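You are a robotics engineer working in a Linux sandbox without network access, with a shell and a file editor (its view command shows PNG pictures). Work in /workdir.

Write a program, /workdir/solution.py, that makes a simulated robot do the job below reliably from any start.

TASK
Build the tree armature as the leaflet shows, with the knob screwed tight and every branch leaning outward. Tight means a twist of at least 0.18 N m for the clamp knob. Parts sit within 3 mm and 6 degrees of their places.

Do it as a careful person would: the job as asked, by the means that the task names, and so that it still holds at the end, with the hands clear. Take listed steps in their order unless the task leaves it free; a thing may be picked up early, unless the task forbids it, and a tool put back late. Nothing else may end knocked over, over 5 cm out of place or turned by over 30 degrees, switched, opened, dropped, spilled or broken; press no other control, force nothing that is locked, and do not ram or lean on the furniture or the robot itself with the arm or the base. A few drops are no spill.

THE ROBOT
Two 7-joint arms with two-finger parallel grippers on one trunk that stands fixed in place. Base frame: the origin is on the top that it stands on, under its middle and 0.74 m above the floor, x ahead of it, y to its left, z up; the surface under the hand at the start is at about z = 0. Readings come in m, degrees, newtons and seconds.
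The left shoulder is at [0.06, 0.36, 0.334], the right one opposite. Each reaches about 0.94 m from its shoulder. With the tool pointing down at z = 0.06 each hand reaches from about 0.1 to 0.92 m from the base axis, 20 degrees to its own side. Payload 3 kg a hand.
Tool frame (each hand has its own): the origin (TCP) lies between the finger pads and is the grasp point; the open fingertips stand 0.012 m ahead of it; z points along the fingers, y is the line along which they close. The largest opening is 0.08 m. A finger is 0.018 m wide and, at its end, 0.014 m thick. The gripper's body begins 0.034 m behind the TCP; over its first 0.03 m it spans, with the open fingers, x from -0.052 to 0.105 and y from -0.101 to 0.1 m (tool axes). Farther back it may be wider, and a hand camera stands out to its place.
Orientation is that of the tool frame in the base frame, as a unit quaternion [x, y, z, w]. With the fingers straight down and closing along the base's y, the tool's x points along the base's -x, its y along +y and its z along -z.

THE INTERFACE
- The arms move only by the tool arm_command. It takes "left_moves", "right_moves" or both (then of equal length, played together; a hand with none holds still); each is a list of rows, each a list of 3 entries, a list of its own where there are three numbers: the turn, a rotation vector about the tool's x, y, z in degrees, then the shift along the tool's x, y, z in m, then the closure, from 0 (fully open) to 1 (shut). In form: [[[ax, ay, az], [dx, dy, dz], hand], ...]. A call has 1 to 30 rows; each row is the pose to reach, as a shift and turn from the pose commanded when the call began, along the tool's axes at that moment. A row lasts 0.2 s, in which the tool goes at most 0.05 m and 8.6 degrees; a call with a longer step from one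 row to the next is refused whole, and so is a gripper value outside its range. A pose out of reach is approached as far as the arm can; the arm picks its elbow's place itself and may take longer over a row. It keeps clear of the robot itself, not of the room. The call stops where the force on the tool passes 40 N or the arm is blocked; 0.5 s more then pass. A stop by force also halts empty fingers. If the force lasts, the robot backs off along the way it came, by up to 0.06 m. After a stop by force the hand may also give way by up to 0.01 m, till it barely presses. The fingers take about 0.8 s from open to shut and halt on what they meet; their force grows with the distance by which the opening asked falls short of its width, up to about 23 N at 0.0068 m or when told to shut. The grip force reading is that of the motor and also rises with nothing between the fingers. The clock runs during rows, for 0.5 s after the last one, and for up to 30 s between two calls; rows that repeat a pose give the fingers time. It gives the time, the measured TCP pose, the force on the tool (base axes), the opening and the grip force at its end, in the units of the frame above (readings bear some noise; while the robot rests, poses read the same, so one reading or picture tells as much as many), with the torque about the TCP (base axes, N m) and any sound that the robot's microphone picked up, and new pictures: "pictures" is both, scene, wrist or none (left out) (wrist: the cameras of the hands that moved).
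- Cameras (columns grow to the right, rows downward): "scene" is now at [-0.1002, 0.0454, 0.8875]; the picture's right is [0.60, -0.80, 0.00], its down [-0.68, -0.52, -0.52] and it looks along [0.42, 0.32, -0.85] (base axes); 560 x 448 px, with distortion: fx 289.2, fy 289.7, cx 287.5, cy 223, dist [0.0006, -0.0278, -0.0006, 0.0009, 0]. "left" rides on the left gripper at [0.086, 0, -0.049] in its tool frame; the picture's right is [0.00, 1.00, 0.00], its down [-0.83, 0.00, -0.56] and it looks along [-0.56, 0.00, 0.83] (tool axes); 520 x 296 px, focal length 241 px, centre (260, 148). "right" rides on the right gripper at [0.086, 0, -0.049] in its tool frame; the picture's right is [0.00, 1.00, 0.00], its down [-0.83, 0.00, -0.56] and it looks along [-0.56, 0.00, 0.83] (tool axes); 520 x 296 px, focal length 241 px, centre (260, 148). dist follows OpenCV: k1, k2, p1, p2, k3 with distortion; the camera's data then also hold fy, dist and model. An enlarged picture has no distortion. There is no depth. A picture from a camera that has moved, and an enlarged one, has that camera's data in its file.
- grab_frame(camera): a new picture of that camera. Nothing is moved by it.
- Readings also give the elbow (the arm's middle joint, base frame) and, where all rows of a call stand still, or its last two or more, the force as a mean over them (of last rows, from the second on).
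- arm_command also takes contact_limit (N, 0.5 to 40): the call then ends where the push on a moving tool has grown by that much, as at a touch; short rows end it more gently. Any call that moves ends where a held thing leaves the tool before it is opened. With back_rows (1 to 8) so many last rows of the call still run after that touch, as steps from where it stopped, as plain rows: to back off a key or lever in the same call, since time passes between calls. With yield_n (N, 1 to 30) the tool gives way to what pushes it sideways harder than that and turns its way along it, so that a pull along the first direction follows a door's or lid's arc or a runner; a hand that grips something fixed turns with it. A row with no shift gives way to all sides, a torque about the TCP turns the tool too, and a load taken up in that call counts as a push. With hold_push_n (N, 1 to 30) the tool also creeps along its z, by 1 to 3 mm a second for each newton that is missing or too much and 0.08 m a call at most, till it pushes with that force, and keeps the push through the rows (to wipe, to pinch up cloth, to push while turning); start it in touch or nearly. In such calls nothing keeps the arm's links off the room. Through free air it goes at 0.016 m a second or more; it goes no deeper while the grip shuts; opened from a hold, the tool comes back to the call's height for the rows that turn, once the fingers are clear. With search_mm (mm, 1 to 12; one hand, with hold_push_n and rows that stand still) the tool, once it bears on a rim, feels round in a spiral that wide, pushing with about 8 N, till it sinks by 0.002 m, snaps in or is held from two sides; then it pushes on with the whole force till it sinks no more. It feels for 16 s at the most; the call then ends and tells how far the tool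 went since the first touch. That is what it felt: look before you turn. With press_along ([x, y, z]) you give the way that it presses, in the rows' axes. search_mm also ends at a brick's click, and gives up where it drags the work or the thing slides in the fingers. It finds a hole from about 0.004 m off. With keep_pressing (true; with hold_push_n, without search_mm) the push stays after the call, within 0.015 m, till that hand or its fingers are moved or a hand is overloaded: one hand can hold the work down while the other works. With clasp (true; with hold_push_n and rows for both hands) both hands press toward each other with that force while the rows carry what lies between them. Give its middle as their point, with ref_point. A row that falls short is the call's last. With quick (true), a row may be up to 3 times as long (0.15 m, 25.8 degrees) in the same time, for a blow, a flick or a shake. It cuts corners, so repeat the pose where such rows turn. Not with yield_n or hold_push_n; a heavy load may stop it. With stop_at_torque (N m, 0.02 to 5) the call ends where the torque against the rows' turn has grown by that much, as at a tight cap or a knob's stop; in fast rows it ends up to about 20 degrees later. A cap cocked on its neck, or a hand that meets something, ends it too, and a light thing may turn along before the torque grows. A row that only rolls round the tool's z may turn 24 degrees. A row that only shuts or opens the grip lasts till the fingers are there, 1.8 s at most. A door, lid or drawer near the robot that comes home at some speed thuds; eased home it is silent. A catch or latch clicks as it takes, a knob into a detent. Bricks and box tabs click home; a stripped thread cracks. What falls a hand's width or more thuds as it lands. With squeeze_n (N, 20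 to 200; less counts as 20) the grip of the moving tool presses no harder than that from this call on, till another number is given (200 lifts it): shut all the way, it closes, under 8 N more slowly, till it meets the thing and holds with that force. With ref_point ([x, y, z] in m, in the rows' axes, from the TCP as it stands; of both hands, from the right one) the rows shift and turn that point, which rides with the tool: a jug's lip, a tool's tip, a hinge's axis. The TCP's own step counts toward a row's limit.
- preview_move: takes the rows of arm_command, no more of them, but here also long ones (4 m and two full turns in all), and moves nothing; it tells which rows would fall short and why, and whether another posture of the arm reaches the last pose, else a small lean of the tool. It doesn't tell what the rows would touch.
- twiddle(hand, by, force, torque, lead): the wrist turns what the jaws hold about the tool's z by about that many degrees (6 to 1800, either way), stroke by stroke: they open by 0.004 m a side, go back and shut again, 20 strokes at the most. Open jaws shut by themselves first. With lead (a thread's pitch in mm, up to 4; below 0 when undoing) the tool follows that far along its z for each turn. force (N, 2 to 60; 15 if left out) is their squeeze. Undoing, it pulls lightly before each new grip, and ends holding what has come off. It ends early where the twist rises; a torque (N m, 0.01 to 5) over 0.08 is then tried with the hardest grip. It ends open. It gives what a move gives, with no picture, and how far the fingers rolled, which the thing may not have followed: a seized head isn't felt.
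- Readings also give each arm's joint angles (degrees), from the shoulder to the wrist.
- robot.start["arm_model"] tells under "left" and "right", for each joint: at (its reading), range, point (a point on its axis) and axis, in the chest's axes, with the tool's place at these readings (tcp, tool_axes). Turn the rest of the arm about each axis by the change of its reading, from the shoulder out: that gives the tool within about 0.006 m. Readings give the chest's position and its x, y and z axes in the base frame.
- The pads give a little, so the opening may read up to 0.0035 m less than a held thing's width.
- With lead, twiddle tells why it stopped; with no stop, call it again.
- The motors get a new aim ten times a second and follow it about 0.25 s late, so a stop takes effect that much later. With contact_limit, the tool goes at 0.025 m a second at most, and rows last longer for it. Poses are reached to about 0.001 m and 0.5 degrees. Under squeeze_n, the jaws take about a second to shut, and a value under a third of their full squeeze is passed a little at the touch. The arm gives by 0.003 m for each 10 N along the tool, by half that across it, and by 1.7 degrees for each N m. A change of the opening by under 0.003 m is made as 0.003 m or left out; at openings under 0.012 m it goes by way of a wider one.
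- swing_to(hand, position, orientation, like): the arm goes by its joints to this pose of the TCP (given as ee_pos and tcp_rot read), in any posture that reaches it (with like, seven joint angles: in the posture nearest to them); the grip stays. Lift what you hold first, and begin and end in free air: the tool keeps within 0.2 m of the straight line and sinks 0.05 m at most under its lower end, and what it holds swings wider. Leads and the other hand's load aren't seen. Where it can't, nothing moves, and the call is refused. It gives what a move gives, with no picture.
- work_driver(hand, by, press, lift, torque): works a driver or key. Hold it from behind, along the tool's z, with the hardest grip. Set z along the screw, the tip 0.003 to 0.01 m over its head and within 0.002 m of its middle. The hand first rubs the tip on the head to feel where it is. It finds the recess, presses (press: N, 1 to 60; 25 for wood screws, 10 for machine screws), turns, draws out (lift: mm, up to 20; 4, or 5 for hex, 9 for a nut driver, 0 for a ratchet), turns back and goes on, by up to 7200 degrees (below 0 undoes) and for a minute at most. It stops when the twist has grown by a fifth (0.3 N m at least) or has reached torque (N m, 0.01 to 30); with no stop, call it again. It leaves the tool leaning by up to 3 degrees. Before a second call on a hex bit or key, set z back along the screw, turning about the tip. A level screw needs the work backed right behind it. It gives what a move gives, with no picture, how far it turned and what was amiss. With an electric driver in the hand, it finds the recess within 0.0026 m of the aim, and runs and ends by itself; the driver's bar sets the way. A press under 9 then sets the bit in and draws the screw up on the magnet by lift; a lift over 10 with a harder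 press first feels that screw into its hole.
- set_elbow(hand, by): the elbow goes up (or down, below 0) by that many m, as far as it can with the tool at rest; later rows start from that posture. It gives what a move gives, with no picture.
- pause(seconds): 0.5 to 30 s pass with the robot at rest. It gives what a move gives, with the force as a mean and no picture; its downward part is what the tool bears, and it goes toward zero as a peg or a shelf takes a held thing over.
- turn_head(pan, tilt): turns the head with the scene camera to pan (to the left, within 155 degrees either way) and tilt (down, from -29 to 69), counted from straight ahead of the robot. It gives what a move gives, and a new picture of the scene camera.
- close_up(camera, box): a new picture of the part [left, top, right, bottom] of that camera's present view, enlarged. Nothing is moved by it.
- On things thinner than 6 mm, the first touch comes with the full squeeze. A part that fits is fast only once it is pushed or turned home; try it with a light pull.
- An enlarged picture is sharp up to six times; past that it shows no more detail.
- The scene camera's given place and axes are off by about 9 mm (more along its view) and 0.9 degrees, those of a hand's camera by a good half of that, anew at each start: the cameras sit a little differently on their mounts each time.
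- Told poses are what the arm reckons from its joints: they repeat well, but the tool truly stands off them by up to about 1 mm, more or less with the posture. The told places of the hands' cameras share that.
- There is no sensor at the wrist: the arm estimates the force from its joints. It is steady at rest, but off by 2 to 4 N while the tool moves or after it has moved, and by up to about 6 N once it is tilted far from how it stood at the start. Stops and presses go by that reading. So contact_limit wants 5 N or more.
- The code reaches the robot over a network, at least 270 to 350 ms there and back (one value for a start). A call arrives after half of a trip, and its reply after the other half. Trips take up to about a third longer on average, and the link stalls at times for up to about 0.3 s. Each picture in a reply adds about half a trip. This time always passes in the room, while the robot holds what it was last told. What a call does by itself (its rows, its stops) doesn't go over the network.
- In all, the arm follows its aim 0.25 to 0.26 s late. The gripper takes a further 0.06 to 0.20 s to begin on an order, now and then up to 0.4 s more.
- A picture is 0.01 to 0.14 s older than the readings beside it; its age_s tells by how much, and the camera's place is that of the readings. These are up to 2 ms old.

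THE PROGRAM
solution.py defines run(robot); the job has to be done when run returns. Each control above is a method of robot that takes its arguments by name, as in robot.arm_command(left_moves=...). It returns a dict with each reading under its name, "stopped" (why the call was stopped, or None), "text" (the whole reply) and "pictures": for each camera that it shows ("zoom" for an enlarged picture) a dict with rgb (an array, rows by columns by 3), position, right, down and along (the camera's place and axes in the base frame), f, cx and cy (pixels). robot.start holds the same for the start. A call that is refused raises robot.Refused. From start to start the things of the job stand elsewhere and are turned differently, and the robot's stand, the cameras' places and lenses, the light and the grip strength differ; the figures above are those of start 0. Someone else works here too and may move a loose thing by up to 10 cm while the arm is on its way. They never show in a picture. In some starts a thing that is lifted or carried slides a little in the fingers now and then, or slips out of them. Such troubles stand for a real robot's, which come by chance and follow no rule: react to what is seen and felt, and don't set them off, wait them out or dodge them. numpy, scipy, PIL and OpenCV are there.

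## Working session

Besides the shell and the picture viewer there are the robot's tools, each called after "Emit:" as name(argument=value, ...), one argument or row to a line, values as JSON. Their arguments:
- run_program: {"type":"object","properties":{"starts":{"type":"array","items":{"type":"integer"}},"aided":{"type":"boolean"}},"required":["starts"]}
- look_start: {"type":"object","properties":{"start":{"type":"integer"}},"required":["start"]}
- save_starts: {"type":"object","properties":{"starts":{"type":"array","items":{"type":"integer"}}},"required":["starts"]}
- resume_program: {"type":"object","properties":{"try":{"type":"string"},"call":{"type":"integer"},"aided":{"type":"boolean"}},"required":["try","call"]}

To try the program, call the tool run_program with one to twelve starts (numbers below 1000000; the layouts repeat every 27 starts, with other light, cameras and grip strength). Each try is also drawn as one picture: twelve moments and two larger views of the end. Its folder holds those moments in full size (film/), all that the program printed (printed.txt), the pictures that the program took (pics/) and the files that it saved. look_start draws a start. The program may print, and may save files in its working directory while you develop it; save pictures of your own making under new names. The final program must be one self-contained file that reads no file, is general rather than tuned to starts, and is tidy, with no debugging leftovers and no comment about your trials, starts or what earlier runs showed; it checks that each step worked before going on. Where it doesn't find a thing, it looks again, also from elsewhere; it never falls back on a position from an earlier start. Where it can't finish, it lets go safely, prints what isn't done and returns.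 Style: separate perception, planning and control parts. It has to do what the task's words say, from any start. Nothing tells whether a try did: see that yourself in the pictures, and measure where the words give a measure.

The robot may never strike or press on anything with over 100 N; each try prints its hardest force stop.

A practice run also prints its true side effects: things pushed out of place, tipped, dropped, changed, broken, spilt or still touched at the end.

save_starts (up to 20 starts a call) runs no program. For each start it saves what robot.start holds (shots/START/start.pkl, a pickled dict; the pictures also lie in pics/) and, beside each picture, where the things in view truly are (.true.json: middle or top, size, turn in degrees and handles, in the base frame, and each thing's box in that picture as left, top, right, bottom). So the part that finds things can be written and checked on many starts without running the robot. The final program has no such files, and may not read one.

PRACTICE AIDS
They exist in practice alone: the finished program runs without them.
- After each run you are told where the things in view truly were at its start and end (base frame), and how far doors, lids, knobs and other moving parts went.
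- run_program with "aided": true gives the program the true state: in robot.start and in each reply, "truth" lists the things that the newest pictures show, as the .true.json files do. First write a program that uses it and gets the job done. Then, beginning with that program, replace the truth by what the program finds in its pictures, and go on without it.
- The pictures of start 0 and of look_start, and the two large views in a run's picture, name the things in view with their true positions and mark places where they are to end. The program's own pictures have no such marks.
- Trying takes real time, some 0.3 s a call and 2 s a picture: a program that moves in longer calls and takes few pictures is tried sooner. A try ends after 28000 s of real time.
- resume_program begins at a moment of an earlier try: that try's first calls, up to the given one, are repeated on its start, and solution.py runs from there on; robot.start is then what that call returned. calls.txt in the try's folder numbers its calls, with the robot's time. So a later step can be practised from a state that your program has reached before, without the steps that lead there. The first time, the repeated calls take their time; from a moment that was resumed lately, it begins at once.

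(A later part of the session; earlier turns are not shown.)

Emit:
run_program(
  starts=[0,1,2,3,4,5,6,7,8,36,38,39],
  aided=true,
)

```text
start 0: the program ran to its end; ended at 1308 s after 621 calls; force stops 0; side effects: none; picture: runs/019_start0/film.png
truly, at the start (base frame, m): armature board middle [0.313, 0.389, 0.023], turned -90.0 degrees; square post middle [0.364, 0.521, 0.082], turned -95.0 degrees; large cork ring middle [0.201, 0.196, 0.008], turned -107.0 degrees; medium cork ring middle [0.162, 0.081, 0.008], turned -74.0 degrees; small cork ring middle [0.184, 0.271, 0.008], turned -107.0 degrees; four-way hub middle [0.377, 0.213, 0.01], turned -87.0 degrees; two-way hub middle [0.496, 0.115, 0.01], turned -101.0 degrees; long branch middle [0.417, 0.753, 0.055], turned -5.0 degrees; long branch middle [0.413, 0.716, 0.055], turned -5.0 degrees; long branch middle [0.41, 0.678, 0.055], turned -5.0 degrees; long branch middle [0.406, 0.64, 0.055], turned -5.0 degrees; short branch middle [0.386, 0.604, 0.043], turned -5.0 degrees; short branch middle [0.382, 0.566, 0.043], turned -5.0 degrees; branch holder middle [0.384, 0.636, 0.011], turned -95.0 degrees; armature leaflet middle [0.582, 0.438, 0.133], turned -94.0 degrees; short log middle [0.38, -0.145, 0.025], turned -100.0 degrees
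truly, at the end (base frame, m): armature board middle [0.372, 0.13, 0.023], turned -91.0 degrees; square post middle [0.372, 0.13, 0.102], turned -91.0 degrees; large cork ring middle [0.372, 0.13, 0.057], turned -92.0 degrees; medium cork ring middle [0.373, 0.13, 0.073], turned -93.0 degrees; small cork ring middle [0.372, 0.13, 0.089], turned -3.0 degrees; four-way hub middle [0.372, 0.129, 0.107], turned 88.0 degrees; spacer middle [0.373, 0.13, 0.132], turned -91.0 degrees; two-way hub middle [0.372, 0.13, 0.157], turned -90.0 degrees; long branch middle [0.298, 0.132, 0.15], turned 178.0 degrees; long branch middle [0.446, 0.127, 0.15], turned -2.0 degrees; long branch middle [0.37, 0.056, 0.15], turned -92.0 degrees; long branch middle [0.374, 0.203, 0.15], turned 88.0 degrees; short branch middle [0.373, 0.17, 0.188], turned 90.0 degrees; short branch middle [0.372, 0.09, 0.188], turned -90.0 degrees; clamp knob middle [0.372, 0.13, 0.177], turned -3.0 degrees; tall log middle [0.41, -0.305, 0.06], turned 180.0 degrees
Trying again: the long branch has slipped out of the left hand
Trying again: there is no way for the long branch to its place
Trying again: there is no way for the long branch to its place
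Trying again: there is no way for the long branch to its place
Trying again: there is no way for the long branch to its place
Trying again: there is no way for the long branch to its place
Trying again: the short branch has slipped out of the left hand
The armature is built.
clock 1308 wall 3179 calls 621

start 1: the program ran to its end; ended at 5558 s after 2053 calls; force stops 2, the hardest at 40 N; side effects: none; picture: runs/019_start1/film.png
truly, at the start (base frame, m): armature board middle [0.281, 0.265, 0.023], turned -100.0 degrees; square post middle [0.448, 0.416, 0.082], turned -73.0 degrees; large cork ring middle [0.179, 0.075, 0.008], turned -107.0 degrees; medium cork ring middle [0.175, -0.077, 0.008], turned -82.0 degrees; small cork ring middle [0.29, 0.092, 0.008], turned -84.0 degrees; four-way hub middle [0.427, 0.092, 0.01], turned -89.0 degrees; two-way hub middle [0.376, -0.057, 0.01], turned -115.0 degrees; long branch middle [0.409, 0.651, 0.055], turned 17.0 degrees; long branch middle [0.42, 0.615, 0.055], turned 17.0 degrees; long branch middle [0.431, 0.578, 0.055], turned 17.0 degrees; long branch middle [0.442, 0.542, 0.055], turned 17.0 degrees; short branch middle [0.437, 0.501, 0.043], turned 17.0 degrees; short branch middle [0.448, 0.464, 0.043], turned 17.0 degrees; armature leaflet middle [0.624, 0.27, 0.133], turned -90.0 degrees; branch holder middle [0.422, 0.53, 0.011], turned -73.0 degrees; short log middle [0.38, -0.245, 0.025], turned -100.0 degrees
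truly, at the end (base frame, m): armature board middle [0.41, 0.254, 0.023], turned -101.0 degrees; square post middle [0.418, 0.113, 0.045], turned 129.0 degrees; large cork ring middle [0.443, 0.148, 0.057], turned -22.0 degrees; medium cork ring middle [0.434, 0.136, 0.052], turned -22.0 degrees; small cork ring middle [0.425, 0.123, 0.048], turned 129.0 degrees; four-way hub middle [0.415, 0.109, 0.044], turned -22.0 degrees; spacer middle [0.4, 0.09, 0.037], turned -22.0 degrees; two-way hub middle [0.386, 0.07, 0.031], turned -24.0 degrees; long branch middle [0.53, 0.162, 0.019], turned -63.0 degrees; long branch middle [0.324, 0.035, 0.005], turned -81.0 degrees; long branch middle [0.48, 0.26, 0.028], turned -74.0 degrees; long branch middle [0.439, 0.239, 0.034], turned 108.0 degrees; short branch middle [0.473, 0.368, 0.005], turned 84.0 degrees; short branch middle [0.374, 0.134, 0.005], turned -73.0 degrees; clamp knob middle [0.375, 0.055, 0.026], turned 146.0 degrees; tall log middle [0.41, -0.405, 0.06], turned 180.0 degrees
 grip missed the long branch
Trying again: the long branch is out of reach
Trying again: the long branch has slipped out of the left hand
Trying again: there is no way for the long branch to its place
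Trying again: the left hand did not get through: stopped in row 3 (left hand): the force on the tool passed its limit at 40 N (the readings are from after the stop); the commanded pose is now the measured one
Trying again: the left hand did not get through: stopped in row 3 (left hand): the force on the tool passed its limit at 40 N (the readings are from after the stop); the commanded pose is now the measured one
Trying again: the left hand did not get through: out of reach
Trying again: the left hand did not get through: out of reach
Trying again: there is no way for the long branch to its place
Trying again: the long branch is out of reach
Trying again: the long branch is out of reach
Trying again: the long branch is out of reach
Trying again: the long branch is out of reach
Trying again: the long branch is out of reach
Trying again: the fingers did not get round the long branch
Trying again: the fingers did not get round the long branch
Trying again: the long branch is out of reach
Trying again: the long branch is out of reach
Trying again: the fingers did not get round the long branch
Trying again: the fingers did not get round the long branch
Trying again: the short branch is out of reach
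Trying again: the short branch is out of reach
Trying again: the short branch is out of reach
Trying again: the short branch is out of reach
Trying again: the short branch is out of reach
Trying again: the short branch is out of reach
Trying again: the short branch is out of reach
Trying again: there is no way for the short branch to its place
Trying again: there is no way for the short branch to its place
Trying again: the fingers did not get round the short branch
Trying again: there is no way for the short branch to its place
Trying again: the fingers did not get round the short branch
Trying again: the long branch is out of reach
Trying again: the long branch is out of reach
Trying again: the long branch is out of reach
Trying again: the long branch is out of reach
Trying again: the long branch is out of reach
Trying again: the long branch is out of reach
Giving up: the long branch is out of reach
Not done: fit the long branch, fit the long branch, fit the long branch, fit the long branch, fit the short branch, fit the short branch
clock 5558 wall 11286 calls 2053

start 2: the program ran to its end; ended at 1099 s after 754 calls; force stops 0; side effects: ar spacer is still touched; picture: runs/019_start2/film.png
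truly, at the start (base frame, m): armature board middle [0.306, 0.286, 0.023], turned -85.0 degrees; square post middle [0.452, 0.382, 0.082], turned -88.0 degrees; large cork ring middle [0.148, 0.093, 0.008], turned -85.0 degrees; medium cork ring middle [0.311, -0.074, 0.008], turned -92.0 degrees; small cork ring middle [0.222, 0.123, 0.008], turned -78.0 degrees; four-way hub middle [0.394, 0.095, 0.01], turned -93.0 degrees; spacer middle [0.277, 0.44, 0.015], turned -92.0 degrees; two-way hub middle [0.508, -0.028, 0.01], turned -90.0 degrees; long branch middle [0.476, 0.619, 0.055], turned 2.0 degrees; long branch middle [0.477, 0.581, 0.055], turned 2.0 degrees; long branch middle [0.478, 0.543, 0.055], turned 2.0 degrees; long branch middle [0.479, 0.505, 0.055], turned 2.0 degrees; short branch middle [0.464, 0.467, 0.043], turned 2.0 degrees; short branch middle [0.465, 0.429, 0.043], turned 2.0 degrees; armature leaflet middle [0.626, 0.274, 0.133], turned -90.0 degrees; branch holder middle [0.458, 0.499, 0.011], turned -88.0 degrees
truly, at the end (base frame, m): armature board middle [0.413, 0.185, 0.023], turned -85.0 degrees; square post middle [0.413, 0.185, 0.102], turned 95.0 degrees; large cork ring middle [0.413, 0.185, 0.057], turned -85.0 degrees; medium cork ring middle [0.413, 0.185, 0.073], turned -175.0 degrees; small cork ring middle [0.413, 0.185, 0.089], turned -175.0 degrees; four-way hub middle [0.413, 0.185, 0.107], turned 5.0 degrees; spacer middle [0.414, 0.186, 0.319], turned 8.0 degrees; two-way hub middle [0.508, -0.028, 0.01], turned -90.0 degrees; long branch middle [0.476, 0.619, 0.055], turned 1.0 degrees; long branch middle [0.477, 0.581, 0.055], turned 1.0 degrees; long branch middle [0.478, 0.543, 0.055], turned 1.0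 degrees; long branch middle [0.479, 0.505, 0.055], turned 1.0 degrees; short branch middle [0.463, 0.467, 0.043], turned 1.0 degrees; short branch middle [0.464, 0.429, 0.043], turned 1.0 degrees; tall log middle [0.41, -0.405, 0.06], turned 180.0 degrees; medium log middle [0.395, -0.325, 0.042], turned -140.0 degrees
Trying again: the spacer has slipped out of the left hand
Trying again: the spacer does not go on
Trying again: the spacer does not go on
Trying again: the spacer does not go on
Trying again: the spacer does not go on
Trying again: the spacer does not go on
Giving up: the spacer does not go on
Trying again: there is no way for the spacer to its place
Trying again: there is no way for the spacer to its place
Trying again: there is no way for the spacer to its place
Trying again: there is no way for the spacer to its place
Trying again: there is no way for the spacer to its place
Trying again: there is no way for the spacer to its place
Giving up: there is no way for the spacer to its place
Not done: fit the two-way hub, fit the spacer, fit the knob, fit the long branch, fit the long branch, fit the long branch, fit the long branch, fit the short branch, fit the short branch, tighten the knob
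clock 1099 wall 3106 calls 754

start 3: the program ran to its end; ended at 1154 s after 526 calls; force stops 0; side effects: none; picture: runs/019_start3/film.png
truly, at the start (base frame, m): armature board middle [0.304, 0.268, 0.023], turned -86.0 degrees; square post middle [0.393, 0.457, 0.082], turned -87.0 degrees; large cork ring middle [0.203, 0.069, 0.008], turned -97.0 degrees; medium cork ring middle [0.168, -0.02, 0.008], turned -77.0 degrees; small cork ring middle [0.276, 0.069, 0.008], turned -73.0 degrees; four-way hub middle [0.378, 0.077, 0.01], turned -94.0 degrees; spacer middle [0.327, 0.393, 0.015], turned -96.0 degrees; two-way hub middle [0.503, 0.005, 0.01], turned -81.0 degrees; long branch middle [0.411, 0.694, 0.055], turned 3.0 degrees; long branch middle [0.413, 0.657, 0.055], turned 3.0 degrees; long branch middle [0.415, 0.619, 0.055], turned 3.0 degrees; long branch middle [0.417, 0.581, 0.055], turned 3.0 degrees; short branch middle [0.402, 0.542, 0.043], turned 3.0 degrees; short branch middle [0.404, 0.504, 0.043], turned 3.0 degrees; clamp knob middle [0.292, 0.5, 0.01], turned -146.0 degrees; branch holder middle [0.396, 0.573, 0.011], turned -87.0 degrees
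truly, at the end (base frame, m): armature board middle [0.391, 0.167, 0.023], turned -87.0 degrees; square post middle [0.392, 0.167, 0.102], turned -86.0 degrees; large cork ring middle [0.392, 0.166, 0.057], turned -177.0 degrees; medium cork ring middle [0.391, 0.167, 0.073], turned -86.0 degrees; small cork ring middle [0.392, 0.166, 0.089], turned -88.0 degrees; four-way hub middle [0.391, 0.167, 0.107], turned 2.0 degrees; spacer middle [0.391, 0.166, 0.132], turned 93.0 degrees; two-way hub middle [0.391, 0.167, 0.157], turned -86.0 degrees; long branch middle [0.389, 0.24, 0.15], turned 92.0 degrees; long branch middle [0.394, 0.093, 0.15], turned -88.0 degrees; long branch middle [0.318, 0.164, 0.15], turned -178.0 degrees; long branch middle [0.465, 0.169, 0.15], turned 2.0 degrees; short branch middle [0.389, 0.207, 0.188], turned 94.0 degrees; short branch middle [0.394, 0.127, 0.188], turned -86.0 degrees; clamp knob middle [0.392, 0.167, 0.177], turned 164.0 degrees; tall log middle [0.41, -0.405, 0.06], turned 180.0 degrees
Trying again: the large ring has slipped out of the right hand
Trying again: the long branch has slipped out of the left hand
The armature is built.
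clock 1154 wall 2758 calls 526

start 4: the program ran to its end; ended at 1532 s after 863 calls; force stops 0; side effects: ar branch5 is still touched; picture: runs/019_start4/film.png
truly, at the start (base frame, m): armature board middle [0.364, 0.255, 0.023], turned -81.0 degrees; square post middle [0.393, 0.455, 0.082], turned -101.0 degrees; large cork ring middle [0.184, 0.103, 0.008], turned -103.0 degrees; medium cork ring middle [0.213, -0.056, 0.008], turned -112.0 degrees; small cork ring middle [0.143, 0.231, 0.008], turned -119.0 degrees; four-way hub middle [0.402, 0.084, 0.01], turned -95.0 degrees; spacer middle [0.37, 0.389, 0.015], turned -53.0 degrees; two-way hub middle [0.492, -0.047, 0.01], turned -101.0 degrees; long branch middle [0.468, 0.681, 0.055], turned -11.0 degrees; long branch middle [0.461, 0.644, 0.055], turned -11.0 degrees; long branch middle [0.454, 0.607, 0.055], turned -11.0 degrees; long branch middle [0.446, 0.569, 0.055], turned -11.0 degrees; short branch middle [0.423, 0.535, 0.043], turned -11.0 degrees; short branch middle [0.415, 0.498, 0.043], turned -11.0 degrees; clamp knob middle [0.218, 0.384, 0.01], turned -148.0 degrees; armature leaflet middle [0.607, 0.239, 0.133], turned -92.0 degrees
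truly, at the end (base frame, m): armature board middle [0.373, 0.115, 0.023], turned -82.0 degrees; square post middle [0.374, 0.115, 0.102], turned -172.0 degrees; large cork ring middle [0.374, 0.115, 0.057], turned -83.0 degrees; medium cork ring middle [0.374, 0.115, 0.073], turned 9.0 degrees; small cork ring middle [0.374, 0.115, 0.089], turned -83.0 degrees; four-way hub middle [0.374, 0.115, 0.107], turned 97.0 degrees; spacer middle [0.374, 0.115, 0.132], turned -173.0 degrees; two-way hub middle [0.374, 0.115, 0.157], turned -83.0 degrees; long branch middle [0.383, 0.042, 0.15], turned -83.0 degrees; long branch middle [0.365, 0.188, 0.15], turned 97.0 degrees; long branch middle [0.447, 0.123, 0.15], turned 7.0 degrees; long branch middle [0.301, 0.106, 0.15], turned -173.0 degrees; short branch middle [0.369, 0.154, 0.188], turned 97.0 degrees; short branch middle [0.413, 0.498, 0.344], turned 35.0 degrees; clamp knob middle [0.374, 0.115, 0.177], turned 148.0 degrees; tall log middle [0.41, -0.405, 0.06], turned 180.0 degrees
Trying again: the post has slipped out of the left hand
Trying again: the medium ring has slipped out of the left hand
Trying again: the four-way hub has slipped out of the left hand
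Trying again: the short branch has slipped out of the left hand
Trying again: there is no way for the short branch to its place
Trying again: there is no way for the short branch to its place
Trying again: there is no way for the short branch to its place
Trying again: there is no way for the short branch to its place
Trying again: there is no way for the short branch to its place
Trying again: there is no way for the short branch to its place
Trying again: there is no way for the short branch to its place
Trying again: there is no way for the short branch to its place
Trying again: there is no way for the short branch to its place
Trying again: there is no way for the short branch to its place
Trying again: there is no way for the short branch to its place
Trying again: there is no way for the short branch to its place
Giving up: there is no way for the short branch to its place
Trying again: there is no way for the short branch to its place
Trying again: there is no way for the short branch to its place
Trying again: there is no way for the short branch to its place
Trying again: there is no way for the short branch to its place
Trying again: there is no way for the short branch to its place
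Trying again: there is no way for the short branch to its place
Giving up: there is no way for the short branch to its place
Not done: fit the short branch
clock 1532 wall 3785 calls 863

start 5: the program ran to its end; ended at 1230 s after 568 calls; force stops 1, the hardest at 40 N; side effects: none; picture: runs/019_start5/film.png
truly, at the start (base frame, m): armature board middle [0.355, 0.363, 0.023], turned -81.0 degrees; square post middle [0.378, 0.528, 0.082], turned -102.0 degrees; large cork ring middle [0.293, 0.146, 0.008], turned -81.0 degrees; medium cork ring middle [0.236, 0.058, 0.008], turned -125.0 degrees; small cork ring middle [0.302, 0.223, 0.008], turned -107.0 degrees; four-way hub middle [0.398, 0.192, 0.01], turned -94.0 degrees; two-way hub middle [0.371, 0.057, 0.01], turned -90.0 degrees; long branch middle [0.455, 0.753, 0.055], turned -12.0 degrees; long branch middle [0.448, 0.716, 0.055], turned -12.0 degrees; long branch middle [0.44, 0.679, 0.055], turned -12.0 degrees; long branch middle [0.432, 0.641, 0.055], turned -12.0 degrees; short branch middle [0.408, 0.607, 0.043], turned -12.0 degrees; short branch middle [0.401, 0.57, 0.043], turned -12.0 degrees; clamp knob middle [0.306, 0.61, 0.01], turned 155.0 degrees; branch holder middle [0.409, 0.64, 0.011], turned -102.0 degrees; armature leaflet middle [0.613, 0.341, 0.133], turned -89.0 degrees
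truly, at the end (base frame, m): armature board middle [0.413, 0.233, 0.023], turned -81.0 degrees; square post middle [0.413, 0.233, 0.102], turned -82.0 degrees; large cork ring middle [0.413, 0.233, 0.057], turned -83.0 degrees; medium cork ring middle [0.413, 0.233, 0.073], turned -83.0 degrees; small cork ring middle [0.413, 0.233, 0.089], turned -83.0 degrees; four-way hub middle [0.413, 0.233, 0.107], turned 8.0 degrees; spacer middle [0.413, 0.233, 0.132], turned -172.0 degrees; two-way hub middle [0.413, 0.233, 0.157], turned -82.0 degrees; long branch middle [0.34, 0.223, 0.15], turned -172.0 degrees; long branch middle [0.487, 0.243, 0.15], turned 8.0 degrees; long branch middle [0.423, 0.16, 0.15], turned -82.0 degrees; long branch middle [0.404, 0.306, 0.15], turned 98.0 degrees; short branch middle [0.408, 0.273, 0.188], turned 98.0 degrees; short branch middle [0.419, 0.194, 0.188], turned -82.0 degrees; clamp knob middle [0.413, 0.233, 0.177], turned 124.0 degrees; tall log middle [0.41, -0.305, 0.06], turned 180.0 degrees
Trying again: the four-way hub has slipped out of the left hand
Trying again: the post has slipped out of the left hand
Trying again: the long branch has slipped out of the left hand
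The armature is built.
clock 1230 wall 3015 calls 568

start 6: the program ran to its end; ended at 3112 s after 978 calls; force stops 0; side effects: none; picture: runs/019_start6/film.png
truly, at the start (base frame, m): armature board middle [0.355, 0.277, 0.023], turned -102.0 degrees; square post middle [0.375, 0.455, 0.082], turned -109.0 degrees; large cork ring middle [0.178, 0.027, 0.008], turned -100.0 degrees; medium cork ring middle [0.276, -0.022, 0.008], turned -57.0 degrees; small cork ring middle [0.235, 0.096, 0.008], turned -93.0 degrees; four-way hub middle [0.438, 0.096, 0.01], turned -78.0 degrees; spacer middle [0.296, 0.44, 0.015], turned -102.0 degrees; two-way hub middle [0.401, -0.05, 0.01], turned -112.0 degrees; long branch middle [0.479, 0.669, 0.055], turned -19.0 degrees; long branch middle [0.467, 0.633, 0.055], turned -19.0 degrees; long branch middle [0.455, 0.597, 0.055], turned -19.0 degrees; long branch middle [0.443, 0.561, 0.055], turned -19.0 degrees; short branch middle [0.415, 0.53, 0.043], turned -19.0 degrees; short branch middle [0.403, 0.494, 0.043], turned -19.0 degrees; clamp knob middle [0.297, 0.543, 0.01], turned -149.0 degrees; branch holder middle [0.42, 0.562, 0.011], turned -109.0 degrees
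truly, at the end (base frame, m): armature board middle [0.393, 0.158, 0.023], turned -103.0 degrees; square post middle [0.39, 0.159, 0.102], turned -103.0 degrees; large cork ring middle [0.392, 0.158, 0.057], turned 75.0 degrees; medium cork ring middle [0.391, 0.158, 0.073], turned -15.0 degrees; small cork ring middle [0.39, 0.158, 0.089], turned 165.0 degrees; four-way hub middle [0.39, 0.159, 0.107], turned -105.0 degrees; spacer middle [0.389, 0.159, 0.132], turned -103.0 degrees; two-way hub middle [0.388, 0.159, 0.157], turned -103.0 degrees; long branch middle [0.472, 0.138, 0.026], turned -57.0 degrees; long branch middle [0.317, 0.179, 0.147], turned 165.0 degrees; long branch middle [0.407, 0.23, 0.15], turned 74.0 degrees; long branch middle [0.368, 0.088, 0.15], turned -105.0 degrees; short branch middle [0.396, 0.198, 0.188], turned 77.0 degrees; short branch middle [0.377, 0.121, 0.188], turned -103.0 degrees; clamp knob middle [0.387, 0.159, 0.177], turned 140.0 degrees; tall log middle [0.41, -0.405, 0.06], turned 180.0 degrees
Trying again: the spacer has slipped out of the left hand
Trying again: the two-way hub has slipped out of the right hand
Trying again: the long branch has slipped out of the left hand
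Trying again: the long branch is out of reach
Trying again: the long branch is out of reach
Trying again: the long branch is out of reach
Trying again: the long branch is out of reach
Trying again: the long branch is out of reach
Trying again: the long branch is out of reach
Trying again: the long branch is out of reach
Trying again: the long branch is out of reach
Trying again: the long branch is out of reach
Trying again: the long branch is out of reach
Trying again: the long branch is out of reach
Giving up: the long branch is out of reach
Not done: fit the long branch
clock 3112 wall 7521 calls 978

start 7: the program ran to its end; ended at 1155 s after 519 calls; force stops 0; side effects: none; picture: runs/019_start7/film.png
truly, at the start (base frame, m): armature board middle [0.293, 0.274, 0.023], turned -84.0 degrees; square post middle [0.457, 0.387, 0.082], turned -88.0 degrees; large cork ring middle [0.182, 0.051, 0.008], turned -114.0 degrees; medium cork ring middle [0.332, 0.026, 0.008], turned -86.0 degrees; small cork ring middle [0.23, 0.133, 0.008], turned -120.0 degrees; four-way hub middle [0.442, 0.096, 0.01], turned -79.0 degrees; spacer middle [0.268, 0.397, 0.015], turned -77.0 degrees; two-way hub middle [0.414, -0.062, 0.01], turned -103.0 degrees; long branch middle [0.48, 0.624, 0.055], turned 2.0 degrees; long branch middle [0.481, 0.586, 0.055], turned 2.0 degrees; long branch middle [0.482, 0.548, 0.055], turned 2.0 degrees; long branch middle [0.484, 0.51, 0.055], turned 2.0 degrees; short branch middle [0.468, 0.472, 0.043], turned 2.0 degrees; short branch middle [0.469, 0.434, 0.043], turned 2.0 degrees; branch holder middle [0.462, 0.504, 0.011], turned -88.0 degrees; armature leaflet middle [0.62, 0.272, 0.133], turned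 -89.0 degrees
truly, at the end (base frame, m): armature board middle [0.414, 0.205, 0.023], turned -85.0 degrees; square post middle [0.414, 0.205, 0.102], turned -174.0 degrees; large cork ring middle [0.414, 0.205, 0.057], turned -86.0 degrees; medium cork ring middle [0.414, 0.205, 0.073], turned 95.0 degrees; small cork ring middle [0.414, 0.205, 0.089], turned -86.0 degrees; four-way hub middle [0.414, 0.205, 0.107], turned -86.0 degrees; spacer middle [0.414, 0.205, 0.132], turned -86.0 degrees; two-way hub middle [0.414, 0.205, 0.157], turned -85.0 degrees; long branch middle [0.488, 0.21, 0.15], turned 4.0 degrees; long branch middle [0.34, 0.2, 0.15], turned -176.0 degrees; long branch middle [0.409, 0.279, 0.15], turned 94.0 degrees; long branch middle [0.419, 0.131, 0.15], turned -86.0 degrees; short branch middle [0.411, 0.245, 0.188], turned 95.0 degrees; short branch middle [0.417, 0.165, 0.188], turned -85.0 degrees; clamp knob middle [0.414, 0.205, 0.177], turned 97.0 degrees; tall log middle [0.41, -0.405, 0.06], turned 180.0 degrees
Trying again: the post has slipped out of the left hand
Trying again: the small ring has slipped out of the right hand
Trying again: the short branch has slipped out of the left hand
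The armature is built.
clock 1155 wall 2972 calls 519

start 8: the program ran to its end; ended at 961 s after 442 calls; force stops 0; side effects: none; picture: runs/019_start8/film.png
truly, at the start (base frame, m): armature board middle [0.335, 0.255, 0.023], turned -83.0 degrees; square post middle [0.358, 0.407, 0.082], turned -102.0 degrees; large cork ring middle [0.278, 0.044, 0.008], turned -88.0 degrees; medium cork ring middle [0.188, -0.022, 0.008], turned -63.0 degrees; small cork ring middle [0.147, 0.189, 0.008], turned -88.0 degrees; four-way hub middle [0.404, 0.083, 0.01], turned -81.0 degrees; spacer middle [0.294, 0.41, 0.015], turned -76.0 degrees; two-way hub middle [0.371, -0.079, 0.01], turned -89.0 degrees; long branch middle [0.439, 0.631, 0.055], turned -12.0 degrees; long branch middle [0.431, 0.594, 0.055], turned -12.0 degrees; long branch middle [0.422, 0.557, 0.055], turned -12.0 degrees; long branch middle [0.414, 0.52, 0.055], turned -12.0 degrees; short branch middle [0.39, 0.486, 0.043], turned -12.0 degrees; short branch middle [0.381, 0.449, 0.043], turned -12.0 degrees; armature leaflet middle [0.613, 0.197, 0.133], turned -91.0 degrees; branch holder middle [0.391, 0.519, 0.011], turned -102.0 degrees
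truly, at the end (base frame, m): armature board middle [0.405, 0.247, 0.023], turned -84.0 degrees; square post middle [0.405, 0.246, 0.102], turned -84.0 degrees; large cork ring middle [0.405, 0.246, 0.057], turned -175.0 degrees; medium cork ring middle [0.405, 0.246, 0.073], turned -175.0 degrees; small cork ring middle [0.405, 0.246, 0.089], turned -176.0 degrees; four-way hub middle [0.405, 0.246, 0.107], turned -86.0 degrees; spacer middle [0.406, 0.246, 0.132], turned -83.0 degrees; two-way hub middle [0.406, 0.246, 0.157], turned -84.0 degrees; long branch middle [0.479, 0.252, 0.15], turned 4.0 degrees; long branch middle [0.332, 0.241, 0.15], turned -176.0 degrees; long branch middle [0.4, 0.32, 0.15], turned 94.0 degrees; long branch middle [0.41, 0.173, 0.15], turned -86.0 degrees; short branch middle [0.402, 0.286, 0.188], turned 96.0 degrees; short branch middle [0.409, 0.207, 0.188], turned -84.0 degrees; clamp knob middle [0.405, 0.246, 0.177], turned 123.0 degrees; tall log middle [0.41, -0.405, 0.06], turned 180.0 degrees
The armature is built.
clock 961 wall 2498 calls 442

start 36: the program ran to its end; ended at 2047 s after 1158 calls; force stops 0; side effects: ar branch4 is still touched; picture: runs/019_start36/film.png
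truly, at the start (base frame, m): armature board middle [0.353, 0.274, 0.023], turned -92.0 degrees; square post middle [0.408, 0.43, 0.082], turned -89.0 degrees; large cork ring middle [0.181, 0.117, 0.008], turned -118.0 degrees; medium cork ring middle [0.177, -0.069, 0.008], turned -98.0 degrees; small cork ring middle [0.276, 0.123, 0.008], turned -103.0 degrees; four-way hub middle [0.387, 0.09, 0.01], turned -109.0 degrees; spacer middle [0.337, 0.396, 0.015], turned -116.0 degrees; two-way hub middle [0.481, -0.052, 0.01], turned -116.0 degrees; long branch middle [0.436, 0.666, 0.055], turned 1.0 degrees; long branch middle [0.437, 0.628, 0.055], turned 1.0 degrees; long branch middle [0.437, 0.59, 0.055], turned 1.0 degrees; long branch middle [0.437, 0.552, 0.055], turned 1.0 degrees; short branch middle [0.421, 0.514, 0.043], turned 1.0 degrees; short branch middle [0.421, 0.476, 0.043], turned 1.0 degrees; armature leaflet middle [0.617, 0.248, 0.133], turned -90.0 degrees; branch holder middle [0.415, 0.546, 0.011], turned -89.0 degrees
truly, at the end (base frame, m): armature board middle [0.423, 0.254, 0.023], turned -92.0 degrees; square post middle [0.423, 0.254, 0.102], turned 178.0 degrees; large cork ring middle [0.423, 0.254, 0.057], turned 86.0 degrees; medium cork ring middle [0.423, 0.254, 0.073], turned -5.0 degrees; small cork ring middle [0.423, 0.253, 0.089], turned 88.0 degrees; four-way hub middle [0.423, 0.253, 0.107], turned -93.0 degrees; spacer middle [0.423, 0.253, 0.132], turned 178.0 degrees; two-way hub middle [0.423, 0.254, 0.157], turned -92.0 degrees; long branch middle [0.426, 0.327, 0.15], turned 87.0 degrees; long branch middle [0.419, 0.18, 0.15], turned -93.0 degrees; long branch middle [0.349, 0.257, 0.15], turned 177.0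 degrees; long branch middle [0.496, 0.25, 0.15], turned -3.0 degrees; short branch middle [0.474, 0.525, 0.304], turned -45.0 degrees; short branch middle [0.422, 0.214, 0.188], turned -92.0 degrees; clamp knob middle [0.423, 0.254, 0.177], turned 150.0 degrees; tall log middle [0.41, -0.405, 0.06], turned 180.0 degrees
Trying again: the short branch does not go on
Trying again: the short branch does not go on
Trying again: the short branch does not go on
Trying again: the short branch does not go on
Trying again: the short branch does not go on
Trying again: the short branch does not go on
Trying again: the left hand did not get through: out of reach
Trying again: the short branch has slipped out of the left hand
Trying again: the short branch is out of reach
Trying again: the short branch is out of reach
Trying again: the short branch is out of reach
Trying again: the short branch is out of reach
Trying again: the left hand did not get through: out of reach
Trying again: the left hand did not get through: out of reach
Giving up: the left hand did not get through: out of reach
Trying again: the left hand did not get through: out of reach
Trying again: the left hand did not get through: out of reach
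Trying again: the left hand did not get through: out of reach
Trying again: the left hand did not get through: out of reach
Trying again: the left hand did not get through: out of reach
Trying again: the left hand did not get through: out of reach
Giving up: there is no way for the short branch to its place
Not done: fit the short branch
clock 2047 wall 6821 calls 1158

start 38: the program ran to its end; ended at 1115 s after 493 calls; force stops 0; side effects: none; picture: runs/019_start38/film.png
truly, at the start (base frame, m): armature board middle [0.344, 0.264, 0.023], turned -83.0 degrees; square post middle [0.376, 0.457, 0.082], turned -107.0 degrees; large cork ring middle [0.176, 0.025, 0.008], turned -87.0 degrees; medium cork ring middle [0.266, 0.005, 0.008], turned -111.0 degrees; small cork ring middle [0.205, 0.208, 0.008], turned -60.0 degrees; four-way hub middle [0.386, 0.076, 0.01], turned -79.0 degrees; two-way hub middle [0.379, -0.078, 0.01], turned -87.0 degrees; long branch middle [0.476, 0.673, 0.055], turned -17.0 degrees; long branch middle [0.464, 0.637, 0.055], turned -17.0 degrees; long branch middle [0.453, 0.601, 0.055], turned -17.0 degrees; long branch middle [0.442, 0.564, 0.055], turned -17.0 degrees; short branch middle [0.414, 0.533, 0.043], turned -17.0 degrees; short branch middle [0.403, 0.497, 0.043], turned -17.0 degrees; armature leaflet middle [0.594, 0.151, 0.133], turned -98.0 degrees; branch holder middle [0.419, 0.565, 0.011], turned -107.0 degrees; short log middle [0.38, -0.245, 0.025], turned -100.0 degrees
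truly, at the end (base frame, m): armature board middle [0.372, 0.145, 0.023], turned -84.0 degrees; square post middle [0.372, 0.145, 0.102], turned -84.0 degrees; large cork ring middle [0.372, 0.145, 0.057], turned 6.0 degrees; medium cork ring middle [0.372, 0.145, 0.073], turned -174.0 degrees; small cork ring middle [0.372, 0.145, 0.089], turned -174.0 degrees; four-way hub middle [0.372, 0.145, 0.107], turned -86.0 degrees; spacer middle [0.372, 0.145, 0.132], turned -174.0 degrees; two-way hub middle [0.372, 0.145, 0.157], turned -84.0 degrees; long branch middle [0.446, 0.15, 0.15], turned 4.0 degrees; long branch middle [0.299, 0.139, 0.15], turned -176.0 degrees; long branch middle [0.367, 0.218, 0.15], turned 94.0 degrees; long branch middle [0.378, 0.071, 0.15], turned -86.0 degrees; short branch middle [0.368, 0.184, 0.188], turned 96.0 degrees; short branch middle [0.376, 0.105, 0.188], turned -84.0 degrees; clamp knob middle [0.372, 0.145, 0.177], turned 98.0 degrees; tall log middle [0.41, -0.405, 0.06], turned 180.0 degrees
Trying again: the knob has slipped out of the left hand
Trying again: the short branch has slipped out of the left hand
The armature is built.
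clock 1115 wall 2853 calls 493

start 39: the program ran to its end; ended at 1175 s after 527 calls; force stops 0; side effects: none; picture: runs/019_start39/film.png
truly, at the start (base frame, m): armature board middle [0.331, 0.371, 0.023], turned -101.0 degrees; square post middle [0.436, 0.522, 0.082], turned -76.0 degrees; large cork ring middle [0.178, 0.185, 0.008], turned -92.0 degrees; medium cork ring middle [0.168, 0.06, 0.008], turned -115.0 degrees; small cork ring middle [0.272, 0.204, 0.008], turned -77.0 degrees; four-way hub middle [0.386, 0.17, 0.01], turned -94.0 degrees; two-way hub middle [0.47, 0.077, 0.01], turned -91.0 degrees; long branch middle [0.409, 0.759, 0.055], turned 14.0 degrees; long branch middle [0.418, 0.722, 0.055], turned 14.0 degrees; long branch middle [0.427, 0.685, 0.055], turned 14.0 degrees; long branch middle [0.436, 0.648, 0.055], turned 14.0 degrees; short branch middle [0.429, 0.607, 0.043], turned 14.0 degrees; short branch middle [0.438, 0.57, 0.043], turned 14.0 degrees; branch holder middle [0.416, 0.637, 0.011], turned -76.0 degrees; armature leaflet middle [0.611, 0.352, 0.133], turned -89.0 degrees; short log middle [0.38, -0.145, 0.025], turned -100.0 degrees
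truly, at the end (base frame, m): armature board middle [0.35, 0.111, 0.023], turned -102.0 degrees; square post middle [0.35, 0.111, 0.102], turned 168.0 degrees; large cork ring middle [0.35, 0.111, 0.057], turned -13.0 degrees; medium cork ring middle [0.35, 0.111, 0.073], turned -103.0 degrees; small cork ring middle [0.35, 0.111, 0.089], turned -15.0 degrees; four-way hub middle [0.35, 0.111, 0.107], turned -105.0 degrees; spacer middle [0.351, 0.111, 0.132], turned 167.0 degrees; two-way hub middle [0.35, 0.111, 0.157], turned -103.0 degrees; long branch middle [0.422, 0.093, 0.15], turned -15.0 degrees; long branch middle [0.279, 0.129, 0.15], turned 165.0 degrees; long branch middle [0.369, 0.182, 0.15], turned 75.0 degrees; long branch middle [0.331, 0.04, 0.15], turned -105.0 degrees; short branch middle [0.36, 0.15, 0.188], turned 77.0 degrees; short branch middle [0.342, 0.072, 0.188], turned -103.0 degrees; clamp knob middle [0.35, 0.111, 0.177], turned 28.0 degrees; tall log middle [0.41, -0.305, 0.06], turned 180.0 degrees
Trying again: the post has slipped out of the left hand
Trying again: the long branch has slipped out of the left hand
The armature is built.
clock 1175 wall 3005 calls 527
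```

```bash
cd /workdir; grep -n "INJECTED\|TROUBLE\|RECOVER\|verified\|MADE\|SET DOWN\|NOWAY\|STOPPED" runs/019_start2/trace.txt | cut -c1-220 | head -30; echo; sed -n '/INJECTED DROP (.spacer/,+60p' runs/019_start2/trace.txt | cut -c1-200
```

```text
10:61 116s SET DOWN four-way hub [220.   0.  10.]
94:224 437s INJECTED DROP ('spacer', 'high') [360.2 470.2 319.8]
96:227 442s TROUBLE order the spacer has slipped out of the left hand
99:241 465s RECOVER spacer 3 [357.6 470.4  11.4] lean 97 ['0.73/299 [358. 470.  11.]', '0.72/295 [357. 471.  11.]', '0.70/397 [360. 470.  16.]', '0.70/397 [360. 470.  16.]'] 22s
102:247 494s   verified spacer True [362.8 469.3  12.2] lean 90
159:333 606s TROUBLE mount the spacer does not go on
213:417 705s TROUBLE mount the spacer does not go on
262:501 803s TROUBLE mount the spacer does not go on
310:585 901s TROUBLE mount the spacer does not go on
363:669 999s TROUBLE mount the spacer does not go on
415:753 1097s TROUBLE mount the spacer does not go on
416:753 1097s NOWAY left inf [398.9  -5.3  19.9]
417:753 1097s NOWAY left inf [398.9  -5.3  19.9]
418:753 1097s NOWAY left inf [398.9  -5.3  19.9]
419:753 1097s NOWAY left inf [398.9  -5.3  19.9]
420:753 1097s TROUBLE set_down there is no way for the spacer to its place
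421:754 1099s NOWAY left inf [398.9  -5.3  19.9]
422:754 1099s NOWAY left inf [398.9  -5.3  19.9]
423:754 1099s NOWAY left inf [398.9  -5.3  19.9]
424:754 1099s NOWAY left inf [398.9  -5.3  19.9]
425:754 1099s TROUBLE set_down there is no way for the spacer to its place
426:754 1099s NOWAY left inf [398.9  -5.3  19.9]
427:754 1099s NOWAY left inf [398.9  -5.3  19.9]
428:754 1099s NOWAY left inf [398.9  -5.3  19.9]
429:754 1099s NOWAY left inf [398.9  -5.3  19.9]
430:754 1099s TROUBLE set_down there is no way for the spacer to its place
431:754 1099s NOWAY left inf [398.9  -5.3  19.9]
432:754 1099s NOWAY left inf [398.9  -5.3  19.9]
433:754 1099s NOWAY left inf [398.9  -5.3  19.9]
434:754 1099s NOWAY left inf [398.9  -5.3  19.9]

224 437s INJECTED DROP ('spacer', 'high') [360.2 470.2 319.8]
225 439s SOUND heard: thud
227 442s TROUBLE order the spacer has slipped out of the left hand
231 446s FIND [] missing ['spacer']
236 454s FIND [] missing ['spacer']
241 465s RECOVER spacer 3 [357.6 470.4  11.4] lean 97 ['0.73/299 [358. 470.  11.]', '0.72/295 [357. 471.  11.]', '0.70/397 [360. 470.  16.]', '0.70/397 [360. 470.  16.]'] 22s
241 465s FIND [] missing []
247 494s   fit  spacer 0.73/67 [-1.1 -0.7  5.2  2.   0.  -0. ] at [347.6 469.8  13.1] 
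247 494s   verified spacer True [362.8 469.3  12.2] lean 90
248 498s   glide err [ 0.2  0.2 -0.7  0.2 -0.1  0.1]
249 503s   feel err [-0.3 -0.4 -0.1  0.2 -0.1  0.1] at [368.1 468.8  16.2] F [0.3 1.  0.9] w 42.0 
249 503s REACH spacer left tilt 15 yaw 179 cost 0.9 [-19.3  17.   -0.5 156.9 -14.4  20.6  -7.1]
250 504s   grip at [368.  468.8  16.2] F [0.1 0.9 0.9] w 23.9 35.9
257 519s   fit  post 0.93/31 [ 0.1  0.  -0.   0.5  2.3  0.4] at [412.9 183.7  24.3] 
258 519s   fit held spacer 0.66/59 [ 0.2 -1.  -0.2  0.3  0.2 -1. ] at [413.8 183.9 227.3] 
259 522s   glide err [ 0.1  0.8  0.8 -0.1  0.1 -0.2]
260 524s   feel err [-49.4   1.1 -13.1   0.1   0.1  -0.2] at [413.1 186.7 198.7] F [-0.6  1.8  0.4] w 23.9 stopped in row 4 (left hand): the force on the tool changed 
261 526s INSERT spacer False ((0, 0),) tilt 73 [-1.6  0.2 99.8 -0.1 -0.   0. ]
265 528s   fit  post 0.73/37 [-0.   0.  -0.4 -0.2 -0.1  0.1] at [413.  183.8  23.9] 
266 528s   fit held spacer 0.58/60 [ 0.1 -0.3 -0.1 -0.   0.2  0.9] at [413.1 192.  226.6] 
268 533s   feel err [-49.9   0.8 -12.9   0.1  -0.    0.6] at [411.8 186.6 198.8] F [0.1 1.8 0.9] w 23.9 stopped in row 4 (left hand): the force on the tool changed 
269 535s   glide err [ 0.4  0.1  0.  -0.1 -0.3 -0.6]
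269 535s INSERT spacer False ((0, 0),) tilt 73 [-1.5  0.7 99.6 -0.  -0.3  0. ]
271 537s   glide err [ 0.8 -0.1 -0.1 -0.  -0.3 -0. ]
273 537s   fit  post 0.94/31 [ 0.   0.  -0.   0.1  0.3  0. ] at [412.9 183.7  23.9] 
274 537s   fit held spacer 0.62/60 [-0.4 -0.8  1.8 -0.5 -0.1  2.7] at [412.5 192.9 225.8] 
276 542s   feel err [-49.4  -0.1 -12.9   0.1  -0.2  -0.4] at [412.6 186.8 198.7] F [0.1 2.5 2.7] w 23.9 stopped in row 4 (left hand): the force on the tool changed 
277 544s INSERT spacer False ((1.2, 0),) tilt 73 [-0.7 -0.1 99.9 -0.5 -0.1  0.4]
279 546s   glide err [ 0.4 -0.  -0.6 -0.4  0.2 -0.1]
281 546s   fit  post 0.81/37 [-0.   0.   0.   0.1  0.   0. ] at [412.9 183.7  23.9] 
282 546s   fit held spacer 0.69/55 [ 0.2  0.3 -1.7  0.3  0.2 -0.8] at [413.1 189.6 226.8] 
283 550s   glide err [ 0.6 -0.2 -0.3 -0.3  0.3 -0.2]
284 552s   feel err [-49.5  -0.1 -13.5  -0.3   0.3  -0.2] at [412.9 185.6 198.6] F [-0.7  2.5  0.7] w 23.9 stopped in row 4 (left hand): the force on the tool changed 
285 553s INSERT spacer False ((-1.2, 0),) tilt 73 [-3.5  0.4 99.8 -0.1  0.   0.4]
289 555s   fit  post 0.82/37 [ 0.   0.   0.  -0.1  0.2  0. ] at [412.9 183.6  23.9] 
290 555s   fit held spacer 0.65/60 [-0.3 -0.8  1.8 -0.2  0.1  2.6] at [412.2 193.7 226.4] 
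292 560s   feel err [-49.3  -0.8 -12.8  -0.1  -0.2   0.3] at [410.3 186.  198.6] F [-0.3  3.6  1.9] w 23.9 stopped in row 4 (left hand): the force on the tool changed 
293 562s INSERT spacer False ((0, 1.2),) tilt 73 [-1.9  2.1 99.7  0.3 -0.3 -0.1]
295 564s   glide err [ 0.6  0.6 -0.3  0.1 -0.1 -0.1]
297 564s   fit  post 0.77/37 [-0.   0.  -0.1 -0.1  0.  -0.1] at [412.9 183.6  23.8] 
298 564s   fit held spacer 0.69/60 [ 0.   0.2 -1.7  0.   0.  -0.3] at [412.2 190.6 226.6] 
300 569s   feel err [-49.7  -0.8 -13.7  -0.1  -0.3  -0.5] at [412.8 187.2 198.7] F [0.1 3.1 0.6] w 23.9 stopped in row 4 (left hand): the force on the tool changed 
301 571s   glide err [-0.1 -0.2  0.7  0.1  0.3  0.4]
301 571s INSERT spacer False ((0, -1.2),) tilt 73 [-2.1 -1.3 99.8 -0.  -0.  -0. ]
305 573s   fit  post 0.92/37 [-0.   0.  -0.1  0.1 -0.1 -0. ] at [412.9 183.6  23.7] 
306 573s   fit held spacer 0.73/60 [ 0.   0.  -0.  -0.1  0.  -0.2] at [412.2 192.9 226. ] 
307 576s   glide err [0.3 0.6 0.5 0.3 0.4 0.3]
308 578s   feel err [-49.7  -0.7 -13.6   0.3   0.4   0.3] at [411.6 189.3 198.5] F [-0.7  1.6  0.2] w 23.9 stopped in row 4 (left hand): the force on the tool changed 
309 580s   glide err [-0.3  0.2  0.8  0.  -0.  -0. ]
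309 580s INSERT spacer False ((2.4, 0),) tilt 72 [  0.4   0.3 100.    0.2   0.4  -0.3]
313 582s   fit  post 0.88/37 [-0.  -0.   0.1  0.1  0.  -0. ] at [412.8 183.6  23.8] 
314 582s   fit held spacer 0.65/61 [ 0.3  0.8  0.1  0.8  0.7 -2.7] at [412.3 192.7 226. ] 
315 585s   glide err [ 0.1  0.4  0.7 -0.1  0.1 -0. ]
316 587s   feel err [-49.6  -1.4 -12.3   0.   -0.   -0. ] at [411.5 184.  198.6] F [-1.2  3.6  1.7] w 23.9 stopped in row 4 (left hand): the force on the tool changed 
317 588s INSERT spacer False ((-2.4, 0),) tilt 73 [-4.2  1.2 99.5  0.   0.1  0.1]
321 591s   fit  post 0.78/37 [-0.  -0.  -0.   0.   0.   0.1] at [412.8 183.6  23.8] 
322 591s   fit held spacer 0.72/61 [ 0.1  0.3 -1.7  0.1  0.  -0.9] at [413.5 190.9 226.4] 
324 596s   feel err [-50.1  -1.4 -12.3  -0.2  -0.1  -0. ] at [409.8 188.2 198.6] F [-0.2  2.6  1.6] w 23.9 stopped in row 4 (left hand): the force on the tool changed 
325 598s   glide err [ 0.2  0.4 -0.8  0.  -0.  -0. ]
325 598s INSERT spacer False ((0, 2.4),) tilt 73 [-2.2  2.8 99.9  0.  -0.1  0.2]
329 600s   fit  post 0.89/37 [-0.  -0.   0.  -0.   0.1  0.1] at [412.8 183.5  23.8] 
```

```bash
cd /workdir/dev; cat fits.py calls.py; python fits.py 019_start2:247 019_start2:258 019_start2:266 019_start2:282; python calls.py 019_start2:240-262 | cut -c1-250
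```

```text
import sys,time,pickle,os; sys.path.insert(0,'/workdir/dev'); sys.path.insert(0,'/workdir/tmp')
import cv2,glob,numpy as np
import k,draw
from k import *
np.set_printoptions(precision=1,suppress=True,linewidth=200)
def read(run):
    run=sorted(glob.glob(f'/workdir/runs/{run}'))[0]; C=[]; F=[]
    with open(run+'/log.pkl','rb') as f:
        while True:
            try: n,kw,r=pickle.load(f)
            except (EOFError,pickle.UnpicklingError): break
            if n=='fit': F.append(kw)
            else: C.append((n,kw,r))
    return C,F
class Cam: pass
def view_of(C,f):
    p=dict(C[f['n']][2]['pictures']['zoom']); p['rgb']=cv2.imdecode(p['rgb'],1); c=Cam(); c.mount,c.white=f['mount'],f['white']
    return View(p,c,f['tool'],f['opening'])
def setup(f):
    sc=Scene()
    for t,p in zip(sc.things,f['poses']): t.carrier=None; t.local=p
    t=sc.things[f['thing']]; mem=[sc.things[i] for i in f['members']]; shape=Shape()
    for m in mem: shape.join(m.shape,inverse(t.pose)@m.pose)
    return sc,t,shape,sc.known(*mem)
NAMES=[t.name for t in Scene().things]
def show(C,f,pose=None,s=1.3,txt=''):
    v=view_of(C,f); sc,t,shape,others=setup(f); im=draw.base(v,s); draw.dots(im,k,v,shape,f['result'] if pose is None else pose,others,s)
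    cv2.putText(im,f"{f['n']} {t.name} {f['support']:.2f} {txt}",(4,16),0,0.55,(255,0,0),2); return im
def truth_of(C,n,name):
    return [t for t in C[n][2].get('truth') or [] if name.split()[0] in t['name'] and name.split()[-1] in t['name']]
if __name__=='__main__':
    ims=[]
    for a in sys.argv[1:]:
        run,*ns=a.split(':'); C,F=read(run)
        for n in ns:
            n,_,nm=n.partition('/'); ims+=[show(C,f) for f in F if f['n']==int(n) and nm in NAMES[f['thing']]][-1:]
    draw.grid(ims,2)
from fits import *
def tool(st,h): return frame(1000*np.array(st[h+'_ee_pos']),Rotation.from_quat(st[h+'_tcp_rot']).as_matrix())
def ps(p): return '%s yaw %.0f tilt %.0f'%(p[:3,3].round(),heading(p),180-lean(p))
if __name__=='__main__':
  for a in sys.argv[1:]:
    run,*ns=a.split(':'); C,F=read(run); print(run)
    for n in [m for n in ns for m in range(int(n.split('-')[0]),int(n.split('-')[-1])+1)]:
        name,kw,r=C[n]; h=kw.get('hand') or ('left' if 'left_moves' in kw else 'right')
        if name in('close_up','preview_move'): continue
        st=[c[2] for c in C[:n] if isinstance(c[2],dict) and 'left_ee_pos' in c[2]][-1]
        if isinstance(r,str): print(n,name,r); continue
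        print(n,name[:5],h[0],ps(tool(r,h)),np.array(r[h+'_joint angles']).round(),'like %s'%np.array(kw['like']).round() if 'like' in kw else '',*[l[:200] for l in r['text'].split('\n') if not l.startswith(('left_','right_','chest','head','clock','stops','left joints','right joints'))])
019_start2
240 arm_c l [385. 427. 320.] yaw -60 tilt 15 [-17. -41.  -1. 159.  16.  60.  94.] 
242 arm_c l [385. 427. 320.] yaw -94 tilt 15 [-10. -36.  -8. 154.  10.  67.  65.] 
243 swing l [363. 476. 321.] yaw 179 tilt 22 [-22. -25.   2. 143.  -2.  84. -19.] like [-22. -25.   3. 143.  -2.  84. -19.]
245 arm_c l [363. 476.  96.] yaw 179 tilt 22 [-21.   3.   2. 155.  -5.  44. -15.] 
246 arm_c l [363. 476.  96.] yaw 179 tilt 22 [-21.   3.   2. 155.  -5.  44. -16.] 
248 arm_c l [368. 469.  97.] yaw 178 tilt 15 [-20.  -0.   2. 160.  -8.  35. -12.] 
249 arm_c l [368. 469.  16.] yaw 178 tilt 15 [-19.  17.  -0. 157. -14.  21.  -7.] 
250 arm_c l [368. 469.  16.] yaw 178 tilt 15 [-19.  17.  -0. 157. -14.  21.  -7.] 
251 arm_c l [367. 469.  96.] yaw 178 tilt 15 [-20.  -0.   2. 160.  -8.  35. -12.] 
252 arm_c l [367. 469. 321.] yaw 178 tilt 15 [-20. -30.   3. 148.  -3.  76. -18.] 
253 swing l [413. 180. 396.] yaw -75 tilt 75 [ -21.   40.   83.  104.  -46.  150. -185.] like [ -21.   40.   83.  104.  -46.  150. -185.]
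255 arm_c l [413. 180. 248.] yaw -84 tilt 75 [ -17.   50.   74.  115.  -56.  138. -180.] 
259 arm_c l [412. 188. 207.] yaw -89 tilt 73 [ -18.   54.   73.  117.  -58.  134. -179.] 
260 arm_c l [413. 187. 199.] yaw -89 tilt 73 [ -17.   54.   72.  117.  -59.  133. -178.]  stopped in row 4 (left hand): the force on the tool changed by as much as was asked; the commanded pose now lies on the row's line, as far along as the tool got
261 arm_c l [413. 187. 247.] yaw -89 tilt 73 [ -20.   50.   77.  117.  -56.  136. -181.] 
```

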